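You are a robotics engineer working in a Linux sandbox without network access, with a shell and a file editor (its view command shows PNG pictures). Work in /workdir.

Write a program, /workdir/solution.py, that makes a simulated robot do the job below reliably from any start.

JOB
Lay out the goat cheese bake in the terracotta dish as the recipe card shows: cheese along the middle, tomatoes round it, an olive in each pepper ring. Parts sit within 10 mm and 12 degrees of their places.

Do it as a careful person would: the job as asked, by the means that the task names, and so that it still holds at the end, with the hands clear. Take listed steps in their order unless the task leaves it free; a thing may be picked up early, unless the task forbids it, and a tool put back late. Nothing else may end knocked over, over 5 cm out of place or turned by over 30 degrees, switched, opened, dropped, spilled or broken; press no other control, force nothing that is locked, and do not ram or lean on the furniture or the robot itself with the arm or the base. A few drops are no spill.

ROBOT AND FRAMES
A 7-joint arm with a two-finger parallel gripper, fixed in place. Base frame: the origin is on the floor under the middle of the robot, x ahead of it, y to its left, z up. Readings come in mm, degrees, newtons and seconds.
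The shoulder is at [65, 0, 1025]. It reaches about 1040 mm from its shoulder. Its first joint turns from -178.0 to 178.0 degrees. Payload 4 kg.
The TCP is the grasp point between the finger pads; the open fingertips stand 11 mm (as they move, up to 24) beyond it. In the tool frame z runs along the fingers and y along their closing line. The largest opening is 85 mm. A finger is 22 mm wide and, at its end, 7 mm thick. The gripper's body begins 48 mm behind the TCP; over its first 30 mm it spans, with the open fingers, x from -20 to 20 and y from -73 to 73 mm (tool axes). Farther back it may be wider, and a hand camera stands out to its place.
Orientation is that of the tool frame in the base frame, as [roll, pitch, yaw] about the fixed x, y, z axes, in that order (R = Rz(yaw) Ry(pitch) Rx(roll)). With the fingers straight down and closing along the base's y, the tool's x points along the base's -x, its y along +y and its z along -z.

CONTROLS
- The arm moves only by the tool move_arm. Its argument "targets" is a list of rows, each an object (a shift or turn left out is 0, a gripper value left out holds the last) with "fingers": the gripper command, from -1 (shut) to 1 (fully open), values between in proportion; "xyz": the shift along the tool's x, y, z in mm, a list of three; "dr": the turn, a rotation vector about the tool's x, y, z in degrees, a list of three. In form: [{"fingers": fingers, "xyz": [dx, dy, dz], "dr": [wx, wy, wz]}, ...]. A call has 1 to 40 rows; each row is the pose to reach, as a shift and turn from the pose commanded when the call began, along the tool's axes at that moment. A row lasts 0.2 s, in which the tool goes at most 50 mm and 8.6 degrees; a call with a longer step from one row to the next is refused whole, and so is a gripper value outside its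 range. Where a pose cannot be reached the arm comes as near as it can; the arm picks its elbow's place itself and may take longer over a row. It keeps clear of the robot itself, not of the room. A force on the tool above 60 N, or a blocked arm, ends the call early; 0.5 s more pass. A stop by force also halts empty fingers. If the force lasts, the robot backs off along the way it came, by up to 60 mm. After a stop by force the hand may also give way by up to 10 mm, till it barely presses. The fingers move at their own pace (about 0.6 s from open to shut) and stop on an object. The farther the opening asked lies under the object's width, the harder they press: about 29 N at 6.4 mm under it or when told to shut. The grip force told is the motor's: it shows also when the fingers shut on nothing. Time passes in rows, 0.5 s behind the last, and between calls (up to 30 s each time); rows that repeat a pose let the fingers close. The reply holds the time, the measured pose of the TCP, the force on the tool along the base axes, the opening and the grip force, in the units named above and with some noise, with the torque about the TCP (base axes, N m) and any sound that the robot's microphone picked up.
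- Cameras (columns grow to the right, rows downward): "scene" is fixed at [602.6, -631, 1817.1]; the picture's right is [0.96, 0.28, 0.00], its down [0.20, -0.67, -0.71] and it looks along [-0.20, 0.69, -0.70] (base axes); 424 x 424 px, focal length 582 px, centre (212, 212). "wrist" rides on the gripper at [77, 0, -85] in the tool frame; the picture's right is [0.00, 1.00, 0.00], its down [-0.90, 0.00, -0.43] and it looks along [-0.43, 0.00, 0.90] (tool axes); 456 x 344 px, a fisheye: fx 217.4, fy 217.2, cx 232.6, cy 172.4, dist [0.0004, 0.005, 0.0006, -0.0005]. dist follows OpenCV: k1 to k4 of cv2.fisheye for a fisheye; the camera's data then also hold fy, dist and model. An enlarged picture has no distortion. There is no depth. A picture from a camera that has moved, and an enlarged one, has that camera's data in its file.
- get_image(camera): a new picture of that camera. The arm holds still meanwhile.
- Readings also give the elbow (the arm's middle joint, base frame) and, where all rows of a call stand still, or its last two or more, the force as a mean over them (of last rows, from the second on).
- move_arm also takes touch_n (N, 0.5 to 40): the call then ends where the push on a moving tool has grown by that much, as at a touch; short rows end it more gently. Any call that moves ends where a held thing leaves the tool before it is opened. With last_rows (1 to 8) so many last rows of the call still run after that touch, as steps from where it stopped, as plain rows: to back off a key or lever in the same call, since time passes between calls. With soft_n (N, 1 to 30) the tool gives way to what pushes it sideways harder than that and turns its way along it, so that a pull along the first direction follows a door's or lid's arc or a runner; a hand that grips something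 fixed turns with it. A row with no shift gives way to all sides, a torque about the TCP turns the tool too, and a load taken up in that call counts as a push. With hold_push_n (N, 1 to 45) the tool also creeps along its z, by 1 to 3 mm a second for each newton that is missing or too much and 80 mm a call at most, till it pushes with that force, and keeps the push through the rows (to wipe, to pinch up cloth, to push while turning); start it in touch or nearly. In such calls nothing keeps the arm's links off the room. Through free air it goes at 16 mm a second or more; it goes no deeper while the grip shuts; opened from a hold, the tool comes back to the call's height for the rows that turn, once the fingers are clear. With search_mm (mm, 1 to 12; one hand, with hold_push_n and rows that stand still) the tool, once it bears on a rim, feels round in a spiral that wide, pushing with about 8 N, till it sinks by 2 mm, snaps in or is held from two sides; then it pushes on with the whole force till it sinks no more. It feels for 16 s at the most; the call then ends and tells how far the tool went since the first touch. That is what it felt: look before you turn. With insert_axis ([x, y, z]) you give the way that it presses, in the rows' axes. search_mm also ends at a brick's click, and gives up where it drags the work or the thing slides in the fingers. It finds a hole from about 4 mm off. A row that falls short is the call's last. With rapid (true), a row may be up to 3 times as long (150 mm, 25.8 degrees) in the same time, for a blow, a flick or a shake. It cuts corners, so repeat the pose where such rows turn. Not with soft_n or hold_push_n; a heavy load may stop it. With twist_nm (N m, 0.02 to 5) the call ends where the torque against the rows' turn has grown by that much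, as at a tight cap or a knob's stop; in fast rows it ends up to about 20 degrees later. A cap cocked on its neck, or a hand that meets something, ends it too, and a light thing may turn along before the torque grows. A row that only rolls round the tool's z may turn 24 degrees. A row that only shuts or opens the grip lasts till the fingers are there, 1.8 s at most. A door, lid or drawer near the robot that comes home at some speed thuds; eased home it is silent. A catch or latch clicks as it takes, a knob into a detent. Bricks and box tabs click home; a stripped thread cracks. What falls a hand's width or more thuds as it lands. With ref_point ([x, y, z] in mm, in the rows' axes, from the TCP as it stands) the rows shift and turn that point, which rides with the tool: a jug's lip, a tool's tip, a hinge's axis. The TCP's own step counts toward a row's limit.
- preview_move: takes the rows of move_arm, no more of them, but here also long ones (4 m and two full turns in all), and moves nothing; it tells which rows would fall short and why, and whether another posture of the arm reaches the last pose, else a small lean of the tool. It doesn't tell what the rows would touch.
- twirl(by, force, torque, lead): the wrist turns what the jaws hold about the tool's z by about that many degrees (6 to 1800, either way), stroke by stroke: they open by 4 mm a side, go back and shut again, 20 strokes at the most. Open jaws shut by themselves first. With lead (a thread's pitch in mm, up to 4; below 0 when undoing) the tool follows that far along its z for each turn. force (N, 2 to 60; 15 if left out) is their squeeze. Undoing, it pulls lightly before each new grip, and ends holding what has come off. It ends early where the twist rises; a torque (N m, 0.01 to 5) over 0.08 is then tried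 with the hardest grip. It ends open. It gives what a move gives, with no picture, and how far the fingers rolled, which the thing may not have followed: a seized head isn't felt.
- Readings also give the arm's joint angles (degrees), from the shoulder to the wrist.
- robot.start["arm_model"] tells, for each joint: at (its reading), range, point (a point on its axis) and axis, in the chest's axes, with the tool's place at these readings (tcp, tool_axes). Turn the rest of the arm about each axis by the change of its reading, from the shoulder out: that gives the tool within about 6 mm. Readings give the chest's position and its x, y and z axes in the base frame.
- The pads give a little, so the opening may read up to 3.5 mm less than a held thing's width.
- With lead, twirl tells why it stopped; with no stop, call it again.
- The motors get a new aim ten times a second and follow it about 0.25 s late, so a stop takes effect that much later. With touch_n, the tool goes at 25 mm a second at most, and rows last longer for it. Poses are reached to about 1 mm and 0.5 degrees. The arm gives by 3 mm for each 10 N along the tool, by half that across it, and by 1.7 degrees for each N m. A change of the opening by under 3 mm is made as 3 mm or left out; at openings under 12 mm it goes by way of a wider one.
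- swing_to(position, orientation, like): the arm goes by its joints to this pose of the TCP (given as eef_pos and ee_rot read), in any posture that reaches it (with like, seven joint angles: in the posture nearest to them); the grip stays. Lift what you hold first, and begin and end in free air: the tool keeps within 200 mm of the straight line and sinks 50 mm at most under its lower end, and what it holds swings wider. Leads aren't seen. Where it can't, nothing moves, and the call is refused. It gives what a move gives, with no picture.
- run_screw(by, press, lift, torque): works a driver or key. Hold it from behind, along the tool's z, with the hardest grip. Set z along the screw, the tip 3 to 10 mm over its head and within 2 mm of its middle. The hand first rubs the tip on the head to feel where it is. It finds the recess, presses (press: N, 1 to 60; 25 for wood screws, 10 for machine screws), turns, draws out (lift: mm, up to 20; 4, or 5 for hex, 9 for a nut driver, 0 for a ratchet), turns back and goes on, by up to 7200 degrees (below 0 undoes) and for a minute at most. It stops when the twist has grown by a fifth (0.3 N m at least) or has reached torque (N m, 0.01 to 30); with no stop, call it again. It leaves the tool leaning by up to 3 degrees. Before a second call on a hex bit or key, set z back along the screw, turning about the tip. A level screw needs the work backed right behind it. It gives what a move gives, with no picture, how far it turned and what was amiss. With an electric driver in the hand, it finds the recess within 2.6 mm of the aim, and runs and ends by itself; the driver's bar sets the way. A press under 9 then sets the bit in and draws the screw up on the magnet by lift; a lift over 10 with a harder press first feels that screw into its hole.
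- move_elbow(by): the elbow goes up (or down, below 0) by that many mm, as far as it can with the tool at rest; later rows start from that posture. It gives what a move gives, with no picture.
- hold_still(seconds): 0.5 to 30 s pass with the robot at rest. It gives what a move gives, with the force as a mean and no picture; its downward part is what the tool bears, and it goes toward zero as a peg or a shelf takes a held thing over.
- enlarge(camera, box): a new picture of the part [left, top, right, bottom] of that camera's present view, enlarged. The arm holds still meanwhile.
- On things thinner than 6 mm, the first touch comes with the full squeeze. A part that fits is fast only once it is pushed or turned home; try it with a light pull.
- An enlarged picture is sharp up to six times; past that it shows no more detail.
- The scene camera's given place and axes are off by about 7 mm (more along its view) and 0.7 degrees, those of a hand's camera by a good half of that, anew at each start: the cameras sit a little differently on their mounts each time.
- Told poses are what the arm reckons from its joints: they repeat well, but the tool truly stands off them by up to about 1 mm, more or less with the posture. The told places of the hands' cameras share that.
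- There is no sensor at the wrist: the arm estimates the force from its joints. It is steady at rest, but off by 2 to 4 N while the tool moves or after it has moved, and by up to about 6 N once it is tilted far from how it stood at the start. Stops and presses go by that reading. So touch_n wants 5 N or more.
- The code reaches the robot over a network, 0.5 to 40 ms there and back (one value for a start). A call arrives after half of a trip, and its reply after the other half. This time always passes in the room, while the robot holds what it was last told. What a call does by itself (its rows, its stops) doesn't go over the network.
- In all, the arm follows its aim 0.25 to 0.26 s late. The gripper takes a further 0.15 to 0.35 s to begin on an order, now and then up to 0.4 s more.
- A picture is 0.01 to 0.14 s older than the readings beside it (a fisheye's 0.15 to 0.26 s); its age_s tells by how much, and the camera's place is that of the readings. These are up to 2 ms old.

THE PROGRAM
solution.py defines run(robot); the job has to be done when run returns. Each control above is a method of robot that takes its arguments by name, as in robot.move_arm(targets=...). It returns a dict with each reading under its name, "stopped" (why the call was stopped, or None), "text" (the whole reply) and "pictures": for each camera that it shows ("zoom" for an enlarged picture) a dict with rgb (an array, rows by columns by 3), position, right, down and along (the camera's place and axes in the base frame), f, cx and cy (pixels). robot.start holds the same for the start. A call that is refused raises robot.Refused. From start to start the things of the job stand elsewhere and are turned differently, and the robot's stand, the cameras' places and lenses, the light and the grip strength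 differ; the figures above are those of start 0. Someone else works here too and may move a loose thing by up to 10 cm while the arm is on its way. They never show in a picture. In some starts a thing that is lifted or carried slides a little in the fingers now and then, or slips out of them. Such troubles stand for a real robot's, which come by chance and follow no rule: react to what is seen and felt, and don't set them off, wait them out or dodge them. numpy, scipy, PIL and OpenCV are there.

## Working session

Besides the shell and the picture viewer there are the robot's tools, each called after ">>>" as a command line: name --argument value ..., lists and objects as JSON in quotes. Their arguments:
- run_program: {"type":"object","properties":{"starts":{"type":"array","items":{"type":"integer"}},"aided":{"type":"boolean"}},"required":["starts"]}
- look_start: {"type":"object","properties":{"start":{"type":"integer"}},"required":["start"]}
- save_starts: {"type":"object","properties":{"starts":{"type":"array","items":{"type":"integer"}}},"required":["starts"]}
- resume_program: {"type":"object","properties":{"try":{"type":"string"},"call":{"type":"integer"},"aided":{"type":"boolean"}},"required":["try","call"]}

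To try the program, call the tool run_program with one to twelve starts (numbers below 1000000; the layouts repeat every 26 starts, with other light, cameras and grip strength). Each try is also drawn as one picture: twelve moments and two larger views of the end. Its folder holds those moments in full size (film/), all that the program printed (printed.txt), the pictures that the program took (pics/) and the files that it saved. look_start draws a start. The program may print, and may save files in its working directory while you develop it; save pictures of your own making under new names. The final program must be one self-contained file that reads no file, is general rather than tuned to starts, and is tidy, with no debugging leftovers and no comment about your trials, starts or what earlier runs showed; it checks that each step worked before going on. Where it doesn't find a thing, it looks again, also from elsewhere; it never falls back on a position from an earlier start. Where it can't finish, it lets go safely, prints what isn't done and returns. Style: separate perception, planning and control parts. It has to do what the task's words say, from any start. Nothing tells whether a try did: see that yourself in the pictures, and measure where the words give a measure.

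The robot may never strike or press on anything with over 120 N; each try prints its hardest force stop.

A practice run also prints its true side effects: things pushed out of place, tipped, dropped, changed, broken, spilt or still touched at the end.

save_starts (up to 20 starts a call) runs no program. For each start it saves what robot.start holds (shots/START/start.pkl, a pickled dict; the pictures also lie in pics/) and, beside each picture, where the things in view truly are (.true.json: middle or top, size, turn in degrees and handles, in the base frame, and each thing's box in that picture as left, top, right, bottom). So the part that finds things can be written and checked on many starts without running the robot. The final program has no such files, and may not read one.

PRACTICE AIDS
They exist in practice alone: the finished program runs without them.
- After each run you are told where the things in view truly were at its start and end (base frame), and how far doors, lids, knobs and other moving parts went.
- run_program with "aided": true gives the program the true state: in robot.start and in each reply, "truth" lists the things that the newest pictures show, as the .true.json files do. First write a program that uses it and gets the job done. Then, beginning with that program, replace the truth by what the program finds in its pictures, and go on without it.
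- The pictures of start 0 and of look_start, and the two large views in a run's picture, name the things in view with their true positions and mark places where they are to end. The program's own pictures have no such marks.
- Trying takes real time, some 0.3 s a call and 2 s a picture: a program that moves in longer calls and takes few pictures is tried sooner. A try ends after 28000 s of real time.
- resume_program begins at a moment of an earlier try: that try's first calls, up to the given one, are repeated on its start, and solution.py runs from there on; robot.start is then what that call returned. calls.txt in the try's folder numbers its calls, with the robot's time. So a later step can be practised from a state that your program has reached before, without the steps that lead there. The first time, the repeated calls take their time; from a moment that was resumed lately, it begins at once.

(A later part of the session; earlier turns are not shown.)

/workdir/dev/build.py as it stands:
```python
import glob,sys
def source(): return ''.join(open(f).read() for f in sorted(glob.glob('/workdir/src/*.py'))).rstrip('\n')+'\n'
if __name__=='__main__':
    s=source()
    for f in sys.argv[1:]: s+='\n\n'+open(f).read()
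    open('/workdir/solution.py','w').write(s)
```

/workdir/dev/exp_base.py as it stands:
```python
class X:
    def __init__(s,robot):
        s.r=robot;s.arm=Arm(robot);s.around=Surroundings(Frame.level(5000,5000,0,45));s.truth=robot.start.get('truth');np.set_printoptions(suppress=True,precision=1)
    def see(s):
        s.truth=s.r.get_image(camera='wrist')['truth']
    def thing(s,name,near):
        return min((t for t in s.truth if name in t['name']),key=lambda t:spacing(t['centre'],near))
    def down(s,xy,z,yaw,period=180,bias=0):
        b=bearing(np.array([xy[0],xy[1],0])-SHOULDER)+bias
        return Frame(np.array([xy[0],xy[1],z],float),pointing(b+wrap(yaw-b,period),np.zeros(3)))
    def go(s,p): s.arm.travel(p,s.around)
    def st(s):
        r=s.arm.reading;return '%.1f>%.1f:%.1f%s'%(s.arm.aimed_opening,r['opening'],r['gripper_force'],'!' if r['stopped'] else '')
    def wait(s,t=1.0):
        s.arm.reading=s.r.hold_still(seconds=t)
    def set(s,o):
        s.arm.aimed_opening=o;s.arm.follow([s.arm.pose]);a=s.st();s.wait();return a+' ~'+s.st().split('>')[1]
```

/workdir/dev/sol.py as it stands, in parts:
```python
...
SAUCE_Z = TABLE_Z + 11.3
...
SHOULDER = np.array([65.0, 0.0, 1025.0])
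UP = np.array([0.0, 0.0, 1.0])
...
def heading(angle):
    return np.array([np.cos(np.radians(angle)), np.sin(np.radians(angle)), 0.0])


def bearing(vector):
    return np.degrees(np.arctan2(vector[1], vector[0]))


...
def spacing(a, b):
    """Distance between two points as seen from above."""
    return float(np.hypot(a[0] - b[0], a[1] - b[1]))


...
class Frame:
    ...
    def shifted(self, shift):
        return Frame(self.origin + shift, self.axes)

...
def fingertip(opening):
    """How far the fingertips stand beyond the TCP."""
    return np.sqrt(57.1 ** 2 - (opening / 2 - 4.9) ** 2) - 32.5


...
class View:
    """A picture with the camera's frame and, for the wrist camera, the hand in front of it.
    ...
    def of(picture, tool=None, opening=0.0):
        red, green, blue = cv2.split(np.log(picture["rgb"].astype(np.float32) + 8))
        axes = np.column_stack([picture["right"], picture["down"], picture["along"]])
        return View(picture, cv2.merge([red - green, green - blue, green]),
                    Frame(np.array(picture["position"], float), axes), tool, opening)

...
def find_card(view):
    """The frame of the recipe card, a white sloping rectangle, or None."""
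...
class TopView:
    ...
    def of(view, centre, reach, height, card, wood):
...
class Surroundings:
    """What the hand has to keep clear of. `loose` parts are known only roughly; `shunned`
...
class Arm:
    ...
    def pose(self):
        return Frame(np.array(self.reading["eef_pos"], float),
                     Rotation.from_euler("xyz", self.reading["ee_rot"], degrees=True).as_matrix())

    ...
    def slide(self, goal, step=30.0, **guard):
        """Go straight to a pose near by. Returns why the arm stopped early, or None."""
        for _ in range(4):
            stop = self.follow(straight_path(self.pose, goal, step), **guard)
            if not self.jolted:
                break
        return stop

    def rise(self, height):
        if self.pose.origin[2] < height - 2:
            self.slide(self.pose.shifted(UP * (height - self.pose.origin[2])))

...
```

```bash
cd /workdir && cat runs/027_start1/trace.txt
```

```text
direct from 35.1 2.0s 40.8:0 pushed 2.2 widest 43
moving from 37.2 1.9s 43.5:1 pushed 6.3 widest 56
ramp from 37.2 3.2s 42.3:0 pushed 7.3 widest 57
ramp moving from 36.9 3.1s 42.9:1 pushed 5.1 widest 48
two step from 32.7 1.2s 32.7:0 1.5s 38.7:0 pushed 3.2 widest 50
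two step-1 from 33.6 1.2s 33.6:0 1.5s 39.6:0 pushed 2.2 widest 50
two step+1 from 33.9 1.6s 33.6:0 1.5s 39.6:0 pushed 0.0 widest 40
direct+12 from 33.9 2.4s 45.6:0 pushed 5.3 widest 55
direct3.2 from 34.5 1.8s 37.5:0 pushed 1.9 widest 47
direct from 33.6 1.5s 39.6:0 pushed 2.2 widest 50
moving from 33.6 1.0s 39.6:0 pushed 1.9 widest 50
ramp from 33.3 2.8s 42.3:0 pushed 3.9 widest 52
ramp moving from 33.3 2.8s 42.0:0 pushed 5.3 widest 52
two step from 33.9 1.1s 33.9:2 1.9s 39.6:0 pushed 3.2 widest 48
two step-1 from 33.3 1.1s 33.3:1 2.0s 38.7:0 pushed 2.2 widest 48
two step+1 from 32.7 1.2s 32.7:0 1.7s 38.7:0 pushed 1.9 widest 49
direct+12 from 32.7 1.5s 44.7:0 pushed 5.1 widest 55
direct3.2 from 32.7 1.1s 35.7:0 pushed 1.2 widest 47
```

```bash
cd /workdir && cat > dev/exp11.py <<'E'
def run(robot):
    x=X(robot);arm=x.arm;arm.rise(1075)
    card=find_card(View.of(robot.start['pictures']['scene']));x.around=Surroundings(card)
    T=robot.start['truth'];log=open('trace.txt','w')
    def say(*a): print(*a,file=log,flush=True)
    def rows(ops,dz=0,**k):
        t0=arm.reading['clock'];arm.aimed_opening=ops[-1]
        arm.reading=r=robot.move_arm(targets=[{'fingers':o/42.5-1,'xyz':[0,0,-dz*(i+1)]} for i,o in enumerate(ops)],**k)
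        return '%.1fs %.1f:%.0f%s'%(r['clock']-t0,r['opening'],r['gripper_force'],'!'*bool(r['stopped']))
    def look(t,w):
        arm.rise(850);arm.aimed_opening=w
        for _ in range(2):
            x.go(x.down(t['centre'],850,t['yaw']));x.see();t=x.thing(t['name'],t['centre'])
        return t
    def now(name,c): return np.array(min((t for t in arm.reading['truth'] if name in t['name']),key=lambda t:spacing(t['centre'],c))['centre'],float)
    near=lambda name:sorted((t for t in T if name in t['name'] and t['tilt']<5),key=lambda t:abs(spacing(t['centre'],SHOULDER)-520))
    d=near('dish')[0];mid=np.array(d['centre'],float);axis=heading(d['yaw'])
    ch=look(near('cheese')[0],64);arm.slide(x.down(ch['centre'],ch['foot_top_z'][0]+5+fingertip(48),ch['yaw']),8);rows([45]*3);arm.rise(850)
    x.go(x.down(mid,850,0));arm.slide(x.down(mid,SAUCE_Z+5.3+fingertip(48),0),8);rows([60]*3);arm.rise(850);c=mid
    def trials(methods,aim):
        nonlocal c
        for name,gap,m in methods:
            arm.rise(835);x.see();c=np.array(x.thing('cheese',c)['centre'],float);n=axis*(1 if (c-mid)@axis<(12 if axis@trials.n>0 else -12) else -1);trials.n=n
            p=x.down(c-n*(24+7+18.3+gap),SAUCE_Z+9.3+fingertip(38.5),bearing(n)+90)
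            x.go(p.shifted(UP*52));x.see();arm.slide(p,6);x.wait(.5);c1=now('cheese',c);o=arm.opening
            s=m(o);x.wait(.5);e=now('cheese',c)
            say(name,'gap %.1f pre %.1f'%((c-arm.pose.origin)@n-31-o/2,(c1-c)@n),'from %.1f'%o,s,'pushed %.1f'%((e-c1)@n),'widest %.0f'%(2*((e-arm.pose.origin)@n-31)))
            rows([arm.opening+4]*3);rows([aim]*3)
    trials.n=axis;rows([36.6]*3)
    trials([('empty',g,lambda o,k=k:rows([o+k]*3)) for g,k in ((1,5.5),(2,3.2),(4,5.5),(4,5.5),(2,10),(5,3.2))],36.6)
    t=look(near('tomato')[0],54);arm.slide(x.down(t['centre'],744+9+fingertip(38.5),t['yaw']),8);rows([33.1]*3);arm.rise(850);x.go(x.down(mid,850,0))
    methods={'direct':lambda o:rows([o+5.5]*3),'moving':lambda o:rows([o+5.5],.6),'ramp':lambda o:rows([33.1+k for k in range(1,10)]),
      'two step':lambda o:rows([o]*3)+' '+rows([o+5.5]*3),'two step-1':lambda o:rows([o-1]*3)+' '+rows([o+5.5]*3),
      'two step+1':lambda o:rows([o+1]*3)+' '+rows([o+5.5]*3),'direct+12':lambda o:rows([o+12]*3),'direct3.2':lambda o:rows([o+3.2]*3)}
    trials([(k,4,m) for k,m in methods.items()]*2,33.1)
E
python3 dev/build.py dev/exp_base.py dev/exp11.py
```

```text
(no output)
```

>>> run_program --starts '[1]' --aided true

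```text
start 1: the program ran to its end; ended at 324 s after 249 calls; force stops 0; side effects: bake tomato is still touched; picture: runs/028_start1/film.png
truly, at the start (base frame, mm): terracotta dish middle [259.0, 515.0, 762.0], turned 48.0 degrees; plum tomato middle [-42.0, 643.0, 760.0], turned 66.0 degrees; plum tomato middle [37.0, 601.0, 760.0], turned 72.0 degrees; plum tomato middle [-3.0, 718.0, 760.0], turned 69.0 degrees; plum tomato middle [77.0, 677.0, 760.0], turned 56.0 degrees; plum tomato middle [36.0, 794.0, 760.0], turned 58.0 degrees; plum tomato middle [116.0, 752.0, 760.0], turned 72.0 degrees; goat cheese round middle [318.0, 223.0, 750.0], turned 55.0 degrees; pepper ring middle [600.0, 19.0, 745.0], turned 2.0 degrees; black olive middle [641.0, 298.0, 760.0], turned -78.0 degrees; goat cheese round middle [417.0, 89.0, 750.0], turned 107.0 degrees; pepper ring middle [356.0, 374.0, 745.0], turned 71.0 degrees; black olive middle [734.0, 219.0, 748.0], turned 60.0 degrees; goat cheese round middle [434.0, 263.0, 762.0], turned 88.0 degrees; pepper ring middle [745.0, 423.0, 745.0], turned -41.0 degrees; black olive middle [506.0, 310.0, 760.0], turned 11.0 degrees
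truly, at the end (base frame, mm): terracotta dish middle [259.0, 515.0, 762.0], turned 48.0 degrees; plum tomato middle [-42.0, 643.0, 760.0], turned 66.0 degrees; plum tomato middle [223.0, 481.0, 768.0], turned 138.0 degrees; plum tomato middle [-3.0, 718.0, 760.0], turned 69.0 degrees; plum tomato middle [77.0, 677.0, 760.0], turned 56.0 degrees; plum tomato middle [36.0, 794.0, 760.0], turned 58.0 degrees; plum tomato middle [116.0, 752.0, 760.0], turned 72.0 degrees; goat cheese round middle [318.0, 223.0, 750.0], turned 55.0 degrees; pepper ring middle [600.0, 19.0, 745.0], turned 2.0 degrees; goat cheese round middle [417.0, 89.0, 750.0], turned 107.0 degrees; pepper ring middle [356.0, 374.0, 745.0], turned 71.0 degrees; black olive middle [734.0, 219.0, 748.0], turned 60.0 degrees; goat cheese round middle [263.0, 525.0, 761.0], turned 4.0 degrees; pepper ring middle [745.0, 423.0, 745.0], turned -41.0 degrees; black olive middle [506.0, 310.0, 760.0], turned 11.0 degrees; draining tray middle [36.0, 697.0, 747.0], turned -27.0 degrees
```

```bash
cd /workdir && cat runs/028_start1/trace.txt
```

```text
empty gap 0.6 pre 0.0 from 37.2 1.7s 43.2:0 pushed 2.8 widest 44
empty gap 0.3 pre 0.0 from 37.2 1.5s 40.8:0 pushed 2.2 widest 42
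empty gap 4.4 pre 1.4 from 36.9 1.5s 42.9:0 pushed 2.2 widest 53
empty gap 4.7 pre 1.4 from 36.9 1.5s 42.9:0 pushed 2.1 widest 53
empty gap 2.3 pre 0.0 from 36.9 1.9s 46.8:0 pushed 2.1 widest 46
empty gap 5.3 pre 0.7 from 36.9 1.1s 39.6:0 pushed 0.7 widest 50
direct gap 4.4 pre 0.0 from 36.9 1.5s 42.9:0 pushed 3.6 widest 53
moving gap 4.6 pre 0.7 from 36.3 1.2s 41.7:0 pushed 2.8 widest 52
ramp gap 3.8 pre 1.4 from 36.3 3.8s 41.1:0 pushed 4.2 widest 55
two step gap 4.3 pre 1.4 from 36.3 1.7s 38.1:2 1.3s 41.7:0 pushed 5.0 widest 58
two step-1 gap 3.5 pre 1.4 from 36.9 1.6s 37.5:3 1.5s 42.0:0 pushed 4.2 widest 55
two step+1 gap 4.4 pre 1.4 from 36.3 1.6s 38.4:0 1.1s 42.0:0 pushed 4.3 widest 57
direct+12 gap 4.4 pre 0.7 from 36.9 1.5s 48.9:0 pushed 5.7 widest 59
direct3.2 gap 4.0 pre 1.4 from 36.9 1.3s 39.9:0 pushed 3.5 widest 55
direct gap 3.8 pre 1.4 from 36.9 1.3s 42.9:0 pushed 4.2 widest 56
moving gap 3.2 pre 2.1 from 36.9 1.6s 42.9:0 pushed 3.6 widest 55
ramp gap 4.4 pre 0.7 from 36.3 3.8s 43.2:0 pushed 5.6 widest 58
two step gap 4.1 pre 1.4 from 36.9 1.6s 38.1:1 1.3s 42.3:0 pushed 4.2 widest 56
two step-1 gap 3.8 pre 1.4 from 36.3 1.1s 36.3:7 1.3s 41.7:0 pushed 4.2 widest 55
two step+1 gap 3.9 pre 1.4 from 36.9 1.6s 38.4:0 1.5s 42.3:0 pushed 4.2 widest 56
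direct+12 gap 3.4 pre 1.4 from 36.9 1.5s 48.9:0 pushed 5.7 widest 58
direct3.2 gap 3.8 pre 1.4 from 36.9 1.7s 39.9:0 pushed 4.2 widest 56
```

```bash
cd /workdir && python3 - <<'E'
s=open('dev/exp11.py').read()
s=s[:s.index('    def trials(')]+'''    for op in (37,20,55):
      for sense in (1,-1):
        n=axis*sense;out=[];arm.aimed_opening=op
        for h in (19,17,15,13,11,9,6,3) if op==37 else (17,13,9,4):
            if h==(19 if op==37 else 17):
                arm.rise(835);x.see();c=np.array(x.thing('cheese',c)['centre'],float)
                x.go(x.down(c-n*(24+20+op/2),835,bearing(n)+90));x.see()
            p=x.down(c-n*(24+20+op/2),SAUCE_Z+h+fingertip(op),bearing(n)+90);arm.slide(p,6)
            arm.slide(p.shifted(n*10),3);arm.slide(p.shifted(n*17),1);x.wait(.5);e=now('cheese',c)
            out.append('%d:%.1f(%.0f)'%(20-h,(e-arm.pose.origin)@n-24-arm.opening/2,(e-c)@n));c=e
            arm.slide(p.shifted(n*5),5)
        say('open',op,'sense',sense,'side %.0f'%(arm.pose.axes[:,1]@n),*out)
    arm.rise(850)
'''
open('dev/exp12.py','w').write(s)
E
python3 dev/build.py dev/exp_base.py dev/exp12.py
```

```text
(no output)
```

>>> run_program --starts '[1]' --aided true

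```text
start 1: the program ran to its end; ended at 308 s after 197 calls; force stops 0; side effects: none; picture: runs/029_start1/film.png
truly, at the start (base frame, mm): terracotta dish middle [259.0, 515.0, 762.0], turned 48.0 degrees; plum tomato middle [-42.0, 643.0, 760.0], turned 66.0 degrees; plum tomato middle [37.0, 601.0, 760.0], turned 72.0 degrees; plum tomato middle [-3.0, 718.0, 760.0], turned 69.0 degrees; plum tomato middle [77.0, 677.0, 760.0], turned 56.0 degrees; plum tomato middle [36.0, 794.0, 760.0], turned 58.0 degrees; plum tomato middle [116.0, 752.0, 760.0], turned 72.0 degrees; goat cheese round middle [318.0, 223.0, 750.0], turned 55.0 degrees; pepper ring middle [600.0, 19.0, 745.0], turned 2.0 degrees; black olive middle [641.0, 298.0, 760.0], turned -78.0 degrees; goat cheese round middle [417.0, 89.0, 750.0], turned 107.0 degrees; pepper ring middle [356.0, 374.0, 745.0], turned 71.0 degrees; black olive middle [734.0, 219.0, 748.0], turned 60.0 degrees; goat cheese round middle [434.0, 263.0, 762.0], turned 88.0 degrees; pepper ring middle [745.0, 423.0, 745.0], turned -41.0 degrees; black olive middle [506.0, 310.0, 760.0], turned 11.0 degrees
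truly, at the end (base frame, mm): terracotta dish middle [259.0, 515.0, 762.0], turned 48.0 degrees; plum tomato middle [-42.0, 643.0, 760.0], turned 66.0 degrees; plum tomato middle [37.0, 601.0, 760.0], turned 72.0 degrees; plum tomato middle [-3.0, 718.0, 760.0], turned 69.0 degrees; plum tomato middle [77.0, 677.0, 760.0], turned 56.0 degrees; plum tomato middle [36.0, 794.0, 760.0], turned 58.0 degrees; plum tomato middle [116.0, 752.0, 760.0], turned 72.0 degrees; goat cheese round middle [318.0, 223.0, 750.0], turned 55.0 degrees; pepper ring middle [600.0, 19.0, 745.0], turned 2.0 degrees; black olive middle [641.0, 298.0, 760.0], turned -78.0 degrees; goat cheese round middle [417.0, 89.0, 750.0], turned 107.0 degrees; pepper ring middle [356.0, 374.0, 745.0], turned 71.0 degrees; black olive middle [734.0, 219.0, 748.0], turned 60.0 degrees; goat cheese round middle [255.0, 517.0, 761.0], turned -5.0 degrees; black olive middle [506.0, 310.0, 760.0], turned 11.0 degrees; recipe card middle [559.0, 696.0, 873.0], turned -53.0 degrees
```

```bash
cd /workdir && cat runs/029_start1/trace.txt
```

```text
open 37 sense 1 side 1 1:4.0(1) 3:7.0(4) 5:7.0(4) 7:9.3(6) 9:11.4(9) 11:12.2(9) 14:13.6(10) 17:12.9(11)
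open 37 sense -1 side -1 1:5.0(1) 3:6.4(3) 5:6.9(4) 7:11.2(8) 9:12.1(10) 11:12.6(10) 14:12.8(10) 17:13.0(10)
open 20 sense 1 side 1 3:6.9(4) 7:9.5(7) 11:13.2(10) 16:13.7(11)
open 20 sense -1 side -1 3:6.0(3) 7:9.0(6) 11:12.3(10) 16:13.6(11)
open 55 sense 1 side 1 3:7.2(4) 7:9.3(6) 11:12.7(10) 16:13.3(11)
open 55 sense -1 side -1 3:6.1(3) 7:11.3(9) 11:12.1(9) 16:13.2(10)
```

```bash
cd /workdir && wc -l src/*.py && cat src/a_head.py src/b_perception.py
```

```text
  165 src/a_head.py
  260 src/b_perception.py
  292 src/c_fitting.py
  303 src/d_planning.py
  133 src/e_control.py
  396 src/f_job.py
 1549 total
"""Lay out the goat cheese bake in the terracotta dish, as the recipe card shows.

Units are mm, degrees and newtons; positions are in the base frame unless noted.
The file has five parts: facts and geometry, perception, planning, control, the job.
"""
from contextlib import suppress
from dataclasses import dataclass, replace
from functools import cache
from itertools import product
from operator import itemgetter

import cv2
import numpy as np
from scipy import ndimage
from scipy.interpolate import CubicSpline
from scipy.spatial.transform import Rotation

# ======================================================================================
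# Facts and geometry
# ======================================================================================

CHEESE, TOMATO, RING, OLIVE = "cheese round", "tomato", "pepper ring", "olive"
SIZE = {CHEESE: (48.0, 48.0, 20.0), TOMATO: (63.0, 38.5, 33.0),
        RING: (41.0, 41.0, 10.0), OLIVE: (23.0, 17.6, 17.2)}
ROUND = (CHEESE, RING)
SYMMETRY = {CHEESE: 15, RING: 15, TOMATO: 360, OLIVE: 180}  # turns that leave a part as it was

TABLE_Z = 740.0
TRAY_Z = TABLE_Z + 4
BOARD_Z = TABLE_Z + 12
SAUCE_Z = TABLE_Z + 11.3
CHEESE_TOP_Z = SAUCE_Z + SIZE[CHEESE][2]
RIM_Z = TABLE_Z + 43
DISH_RADII = np.array([169.8, 110.7])
BOARD_SIZE = np.array([270.0, 240.0])
CARD_WIDTH, CARD_LENGTH, CARD_SLOPE = 432.0, 305.0, np.radians(60)

SHOULDER = np.array([65.0, 0.0, 1025.0])
UP = np.array([0.0, 0.0, 1.0])


def wrap(angle, period=360.0):
    return (angle + period / 2) % period - period / 2


def heading(angle):
    return np.array([np.cos(np.radians(angle)), np.sin(np.radians(angle)), 0.0])


def bearing(vector):
    return np.degrees(np.arctan2(vector[1], vector[0]))


def unit(vectors):
    return vectors / (np.linalg.norm(vectors, axis=-1, keepdims=True) + 1e-12)


def turn(rotation_vector):
    return Rotation.from_rotvec(rotation_vector, degrees=True).as_matrix()


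def turn_vector(matrix):
    return Rotation.from_matrix(matrix).as_rotvec(degrees=True)


def tilt_to(direction):
    """The shortest turn that takes the vertical to this direction, as a rotation vector."""
    axis = np.cross(UP, direction)
    return unit(axis) * np.degrees(np.arctan2(np.linalg.norm(axis), direction[2]))


def spacing(a, b):
    """Distance between two points as seen from above."""
    return float(np.hypot(a[0] - b[0], a[1] - b[1]))


def grid(*axes):
    return np.stack(np.meshgrid(*axes, indexing="ij"), -1).reshape(-1, len(axes))


@dataclass(frozen=True, eq=False)
class Frame:
    """A position with three axes (the columns of `axes`)."""
    origin: np.ndarray
    axes: np.ndarray

    @staticmethod
    def level(x, y, z, yaw):
        return Frame(np.array([x, y, z], float), turn(UP * yaw))

    @property
    def yaw(self):
        return bearing(self.axes[:, 0])

    @property
    def tilt(self):
        return np.degrees(np.arccos(min(1.0, abs(self.axes[2, 2]))))

    def outer(self, points):
        return np.asarray(points, float) @ self.axes.T + self.origin

    def inner(self, points):
        return (np.asarray(points, float) - self.origin) @ self.axes

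    def shifted(self, shift):
        return Frame(self.origin + shift, self.axes)

    def inverse(self):
        return Frame(-self.origin @ self.axes, self.axes.T)

    def __matmul__(self, other):
        return Frame(self.outer(other.origin), self.axes @ other.axes)


@dataclass(frozen=True, eq=False)
class Part:
    """A piece of food. Its frame lies in its middle, x towards a tomato's wide end."""
    kind: str
    frame: Frame
    score: float = 0.0

    @property
    def centre(self):
        return self.frame.origin

    @property
    def foot(self):
        """The height of its lowest point."""
        half, rise = np.array(SIZE[self.kind]) / 2, self.frame.axes[2]
        if self.kind in ROUND:
            return self.centre[2] - half[0] * np.hypot(*rise[:2]) - half[2] * abs(rise[2])
        return self.centre[2] - np.linalg.norm(half * rise)


def fingertip(opening):
    """How far the fingertips stand beyond the TCP."""
    return np.sqrt(57.1 ** 2 - (opening / 2 - 4.9) ** 2) - 32.5


def finger_thickness(behind_tip):
    return np.interp(behind_tip, [17, 20, 35, 50], [7, 13, 20, 32])


def card_distance(card, points):
    """Distance to the recipe card and its stand. The card's frame lies in the middle of
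    its foot, x pointing to its back."""
    back, across, up = np.moveaxis(card.inner(points), -1, 0)
    return np.maximum.reduce([np.abs(across) - CARD_WIDTH / 2,
                              up * np.cos(CARD_SLOPE) - back * np.sin(CARD_SLOPE),
                              up - CARD_LENGTH * np.sin(CARD_SLOPE)])


def board_distance(board, points):
    """Distance from the cutting board's outline as seen from above, below 0 inside."""
    beyond = np.abs(board.inner(points)[..., :2]) - BOARD_SIZE / 2
    return np.linalg.norm(np.maximum(beyond, 0), axis=-1) + np.minimum(beyond.max(-1), 0)


def rim_distance(dish, points):
    """Distance from the dish's outline as seen from above, below 0 inside."""
    scaled = dish.inner(points)[..., :2] / DISH_RADII + 1e-9
    size = np.linalg.norm(scaled, axis=-1)
    return (size - 1) * size / np.linalg.norm(scaled / DISH_RADII, axis=-1)


# ======================================================================================
# Perception: pictures
# ======================================================================================

@dataclass(frozen=True, eq=False)
class View:
    """A picture with the camera's frame and, for the wrist camera, the hand in front of it.

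    Its tones are logarithmic, so that shade and exposure hardly change the first two:
    redness (R over G), yellowness (G over B) and lightness (G).
    """
    picture: dict
    tones: np.ndarray
    eye: Frame
    tool: Frame = None
    opening: float = 0.0

    @staticmethod
    def of(picture, tool=None, opening=0.0):
        red, green, blue = cv2.split(np.log(picture["rgb"].astype(np.float32) + 8))
        axes = np.column_stack([picture["right"], picture["down"], picture["along"]])
        return View(picture, cv2.merge([red - green, green - blue, green]),
                    Frame(np.array(picture["position"], float), axes), tool, opening)

    def remounted(self, mount):
        return replace(self, eye=self.eye @ mount)

    def project(self, points):
        lens, local = self.picture, self.eye.inner(points)
        aside = np.linalg.norm(local[..., :2], axis=-1, keepdims=True) + 1e-9
        angle = np.arctan2(aside, local[..., 2:])
        if lens.get("model") == "fisheye":
            radius = angle * np.polyval([*lens["dist"][::-1], 1], angle ** 2)
        else:
            radius = np.tan(np.minimum(angle, 1.5))
        focal = [lens["f"], lens.get("fy", lens["f"])]
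        return local[..., :2] / aside * radius * focal + [lens["cx"], lens["cy"]]

    def pixels_per_mm(self, point):
        return self.picture["f"] / np.linalg.norm(point - self.eye.origin)

    def shows(self, points):
        """Whether these points are in the picture and not behind the hand."""
        pixels = self.project(points)
        shown = np.all((pixels > 3) & (pixels < np.array(self.tones.shape[1::-1]) - 4), -1)
        if self.tool is None:
            return shown
        shown &= unit(self.eye.inner(points))[..., 2] > 0.55
        eye = self.tool.inner(self.eye.origin)
        ray = self.tool.inner(points) - eye
        for face in (12, 0, -12):
            share = (face - eye[0]) / np.minimum(ray[..., 0], -1e-6)
            aside = np.abs(eye[1] + share * ray[..., 1]) - self.opening / 2
            behind = fingertip(self.opening) - eye[2] - share * ray[..., 2]
            on_finger = (behind > -3) & (aside > -2) & (aside < finger_thickness(behind + 6) + 6)
            shown &= ~((share < 1) & (on_finger | (behind > 48)))
        return shown


def sample(image, pixels):
    """The image's values at these pixels, given as an array of any shape by 2."""
    flat = pixels.reshape(-1, 2).astype(np.float32)
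    rows = np.resize(flat, (len(flat) // 1024 + 1, 1024, 2))
    values = cv2.remap(image, rows, None, cv2.INTER_LINEAR, borderMode=cv2.BORDER_REPLICATE)
    values = values.reshape(-1, *image.shape[2:])[:len(flat)]
    return values.reshape(pixels.shape[:-1] + image.shape[2:])


def ramp(values, low, high):
    return np.clip((values - low) / (high - low), 0, 1).astype(np.float32)


def slopes(image, blur):
    """The image's gradient as complex numbers."""
    smooth = cv2.GaussianBlur(image, (0, 0), blur)
    return (cv2.Sobel(smooth, -1, 1, 0) + 1j * cv2.Sobel(smooth, -1, 0, 1)) / 8


# ======================================================================================
# Perception: finding things roughly
# ======================================================================================

LEAST_LIKENESS = {CHEESE: 0.42, TOMATO: 0.45, RING: 0.25, OLIVE: 0.4}
SURE_LIKENESS = {CHEESE: 0.6, TOMATO: 0.7, RING: 0.5, OLIVE: 0.62}


def find_card(view):
    """The frame of the recipe card, a white sloping rectangle, or None."""
    white = view.picture["rgb"].min(2).astype(np.float32)
    white = np.minimum(white / np.percentile(white, 97), 1)

    def border(poses, inset):
        across = np.linspace(-1, 1, 9) * (CARD_WIDTH / 2 - 20)
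        along = np.linspace(20, CARD_LENGTH - 20, 7)
        u, v = np.r_[grid(across, [inset, CARD_LENGTH - inset]),
                     grid(np.array([-1, 1]) * (CARD_WIDTH / 2 - inset), along)].T
        flat = poses[:, :1] + 1j * poses[:, 1:2] + np.exp(1j * np.radians(poses[:, 2:])) * (
            v * np.cos(CARD_SLOPE) + 1j * u)
        height = np.broadcast_to(TABLE_Z + 3 + v * np.sin(CARD_SLOPE), flat.shape)
        return np.stack([flat.real, flat.imag, height], -1)

    def best(poses, image, inset):
        inside, outside = (border(poses, side * inset) for side in (1, -1))
        step = sample(image, view.project(inside)) - sample(image, view.project(outside))
        scores = (np.clip(step, -0.35, 0.35) * (view.shows(inside) & view.shows(outside))).mean(1)
        return poses[scores.argmax()], scores.max()

    poses = np.array([[*(SHOULDER + radius * heading(side))[:2], side + skew]
                      for radius in range(450, 1000, 20)
                      for side in np.arange(-105, 105, np.degrees(20 / radius))
                      for skew in range(-35, 36, 5)])
    blank = cv2.GaussianBlur(cv2.morphologyEx(white, cv2.MORPH_CLOSE, np.ones((7, 7))), (0, 0), 2)
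    pose, score = best(poses, blank, 18)
    for inset, step in ((10, 4), (5, 1.5)):
        nearby = grid(*[np.arange(-6, 7)] * 3) * [step, step, step / 4]
        pose, score = best(pose + nearby, white, inset)
    return Frame.level(pose[0], pose[1], TABLE_Z + 3, pose[2]) if score > 0.1 else None


def wood_tone(view, card):
    """The table's colour, taken in front of the card. Other colours are judged against it."""
    points = card.outer(grid(np.arange(-120, -10, 5), np.arange(-450, 450, 5), [0]))
    tones = sample(view.tones, view.project(points[view.shows(points)]))
    return (np.median(tones, 0) * [1, 1, 0]).astype(np.float32)


@dataclass(frozen=True, eq=False)
class TopView:
    """A square of the table, redrawn from one picture as if seen from straight above."""
    CELL = 2.0
    points: np.ndarray
    tones: np.ndarray
    shown: np.ndarray

    @staticmethod
    def of(view, centre, reach, height, card, wood):
        steps = np.arange(-reach, reach + 1, TopView.CELL)
        x, y = np.meshgrid(centre[0] + steps, centre[1] + steps)
        points = np.stack([x, y, np.full_like(x, height)], -1)
        shown = view.shows(points)
        for share in (0, 0.15, 0.3, 0.45):
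            shown &= card_distance(card, points + share * (view.eye.origin - points)) > 8
        blur = max(0.3, 0.5 * TopView.CELL * view.pixels_per_mm(centre))
        tones = sample(cv2.GaussianBlur(view.tones, (0, 0), blur), view.project(points))
        return TopView(points, tones - wood, shown)

    @staticmethod
    def band(inner, outer):
        reach = int(outer / TopView.CELL)
        y, x = np.mgrid[-reach:reach + 1, -reach:reach + 1] * TopView.CELL
        return (np.hypot(x, y) >= inner) & (np.hypot(x, y) <= outer), x + 1j * y

    def mean(self, image, inner, outer):
        """The image's mean between two distances from each cell."""
        band, _ = self.band(inner, outer)
        return cv2.filter2D(image.astype(np.float32), -1, band / band.sum())

    def morph(self, image, operation, radius):
        return cv2.morphologyEx(image.astype(np.float32), operation,
                                self.band(0, radius)[0].astype(np.uint8))

    def roundness(self, radius):
        """How well the edges round each cell follow a circle of this radius."""
        square = (slopes(self.tones, 0.7) ** 2).sum(-1)
        edges = square / (np.abs(square) + 0.012 ** 2) * self.shown
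        band, offset = self.band(radius - 2.5, radius + 2.5)
        circle = band * np.exp(2j * np.angle(offset)) / band.sum()
        return cv2.filter2D(edges.real, -1, circle.real) + cv2.filter2D(edges.imag, -1, circle.imag)

    def likeness(self, kind):
        """How much each cell looks like the middle of such a part, up to about 1."""
        red, yellow, light = cv2.split(self.tones)
        green = ramp(yellow - red, 0.08, 0.22) * ramp(light, 3.0, 3.5) * self.shown
        no_ring = ramp(-self.mean(green, 10, 22), -0.25, -0.1)
        if kind == CHEESE:
            white = ramp(-red - yellow, 0.06, 0.18) * ramp(light, 4.2, 4.5)
            return self.roundness(24) * ramp(self.mean(white, 0, 19), 0.1, 0.5) * no_ring
        if kind == RING:
            return 1.5 * (self.mean(green, 13, 22) - self.mean(green, 27, 33)
                          - 0.5 * self.mean(green, 0, 6))
        if kind == TOMATO:
            usual = cv2.medianBlur((255 * ramp(red, 0, 2.55)).astype(np.uint8), 55) / 100
            ripe = ramp(red - usual, 0.15, 0.5) * ramp(red - yellow, 0.15, 0.35) * self.shown
            return self.mean(ripe, 0, 17) - self.mean(ripe, 36, 42)
        dark = ramp(self.morph(light + 0.5 * yellow, cv2.MORPH_BLACKHAT, 16), 0.2, 0.7)
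        streak = cv2.dilate(self.mean(dark, 0, 4), self.band(17, 20)[0].astype(np.uint8))
        return ((self.mean(dark, 0, 7) - 0.5 * self.mean(dark, 14, 19) - 0.5 * streak) * no_ring
                * ramp(-self.mean(red + yellow, 0, 6), -0.35, -0.1)
                * ramp(self.mean(light, 16, 26), 4.0, 4.5))

    def patches(self, mask, radius):
        """The outlines of the mask's patches, without anything thinner than two radii."""
        solid = self.morph(ndimage.binary_fill_holes(mask), cv2.MORPH_OPEN, radius)
        contours, _ = cv2.findContours(solid.astype(np.uint8), cv2.RETR_EXTERNAL, cv2.CHAIN_APPROX_NONE)
        return [self.points[cells[:, 0, 1], cells[:, 0, 0], :2].astype(np.float32)
                for cells in contours if len(cells) > 20]


def blend(views, measure, centre, reach, height, card, wood):
    """The mean over the views of a measure of their top views; steep views count most."""
    total = weights = 0
    for view in views:
        top = TopView.of(view, centre, reach, height, card, wood)
        weight = ramp(top.mean(top.shown, 0, 16), 0.7, 1) * unit(view.eye.origin - top.points)[..., 2] ** 6
        total, weights = total + weight * measure(top), weights + weight
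    return top, total / (weights + 0.04)


def find_parts(views, kind, centre, reach, card, wood):
    """Likely places of such parts round a centre, the likeliest first."""
    middle = TABLE_Z + 6 + SIZE[kind][2] / 2
    top, scores = blend(views, lambda top: top.morph(top.likeness(kind), cv2.MORPH_DILATE, 3),
                        centre, reach, middle + (8 if kind == CHEESE else 0), card, wood)
    scores = cv2.GaussianBlur(scores, (0, 0), 1.5)
    peaks = (scores == ndimage.maximum_filter(scores, 17)) & (scores > LEAST_LIKENESS[kind])
    parts = [Part(kind, Frame.level(*point[:2], middle, 0), score)
             for point, score in zip(top.points[peaks], scores[peaks])]
    return sorted(parts, key=lambda part: -part.score)


def likeliest(parts, point):
    """Which of these finds is most likely the part that was last seen at this point."""
    def merit(part):
        distance = spacing(part.centre, point)
        return part.score + 0.25 * (distance < 25) - distance / 800

    return max(parts, key=merit)


def apart(part, other):
    """Whether two finds are far enough from each other to be two things."""
    return spacing(part.centre, other.centre) > (SIZE[part.kind][1] + SIZE[other.kind][1]) / 2 - 4


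def find_dish(view, centre, card, wood):
    """The frame of the dish, a large red oval, or None. The frame lies on the table."""
    top = TopView.of(view, centre, 450, RIM_Z, card, wood)
    for patch in top.patches(top.shown & (top.tones @ [1, -0.5, 0] > 0.16), 40):
        (x, y), (width, length), angle = cv2.fitEllipse(cv2.convexHull(patch))
        if np.abs(np.array([length, width]) / 2 - DISH_RADII).max() < 30:
            return Frame.level(x, y, TABLE_Z, angle + 90)
    return None


def find_board(views, centre, card, wood):
    """The frame of the cutting board, a rectangle paler than the table, or None."""
    top, pale = blend(views, lambda top: ramp(top.tones @ [-1, -1, 0], 0, 0.45),
                      centre, 700, BOARD_Z, card, wood)
    pale, points = pale[::2, ::2].astype(np.float32), top.points[::2, ::2]
    cells = grid(*[np.arange(-52, 53)] * 2, [0])[:, [1, 0, 2]] * 2 * TopView.CELL
    best, board = 0.25, None
    for yaw in range(0, 180, 3):
        outside = (np.abs(cells @ turn(UP * yaw))[:, :2] - BOARD_SIZE / 2).max(1).reshape(105, 105)
        border = -np.sign(outside) * (np.abs(outside) < 14)
        scores = cv2.filter2D(pale, -1, 2 * border / np.abs(border).sum())
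        if scores.max() > best:
            best, board = scores.max(), Frame.level(*points.reshape(-1, 3)[scores.argmax()], yaw)
    return board
```

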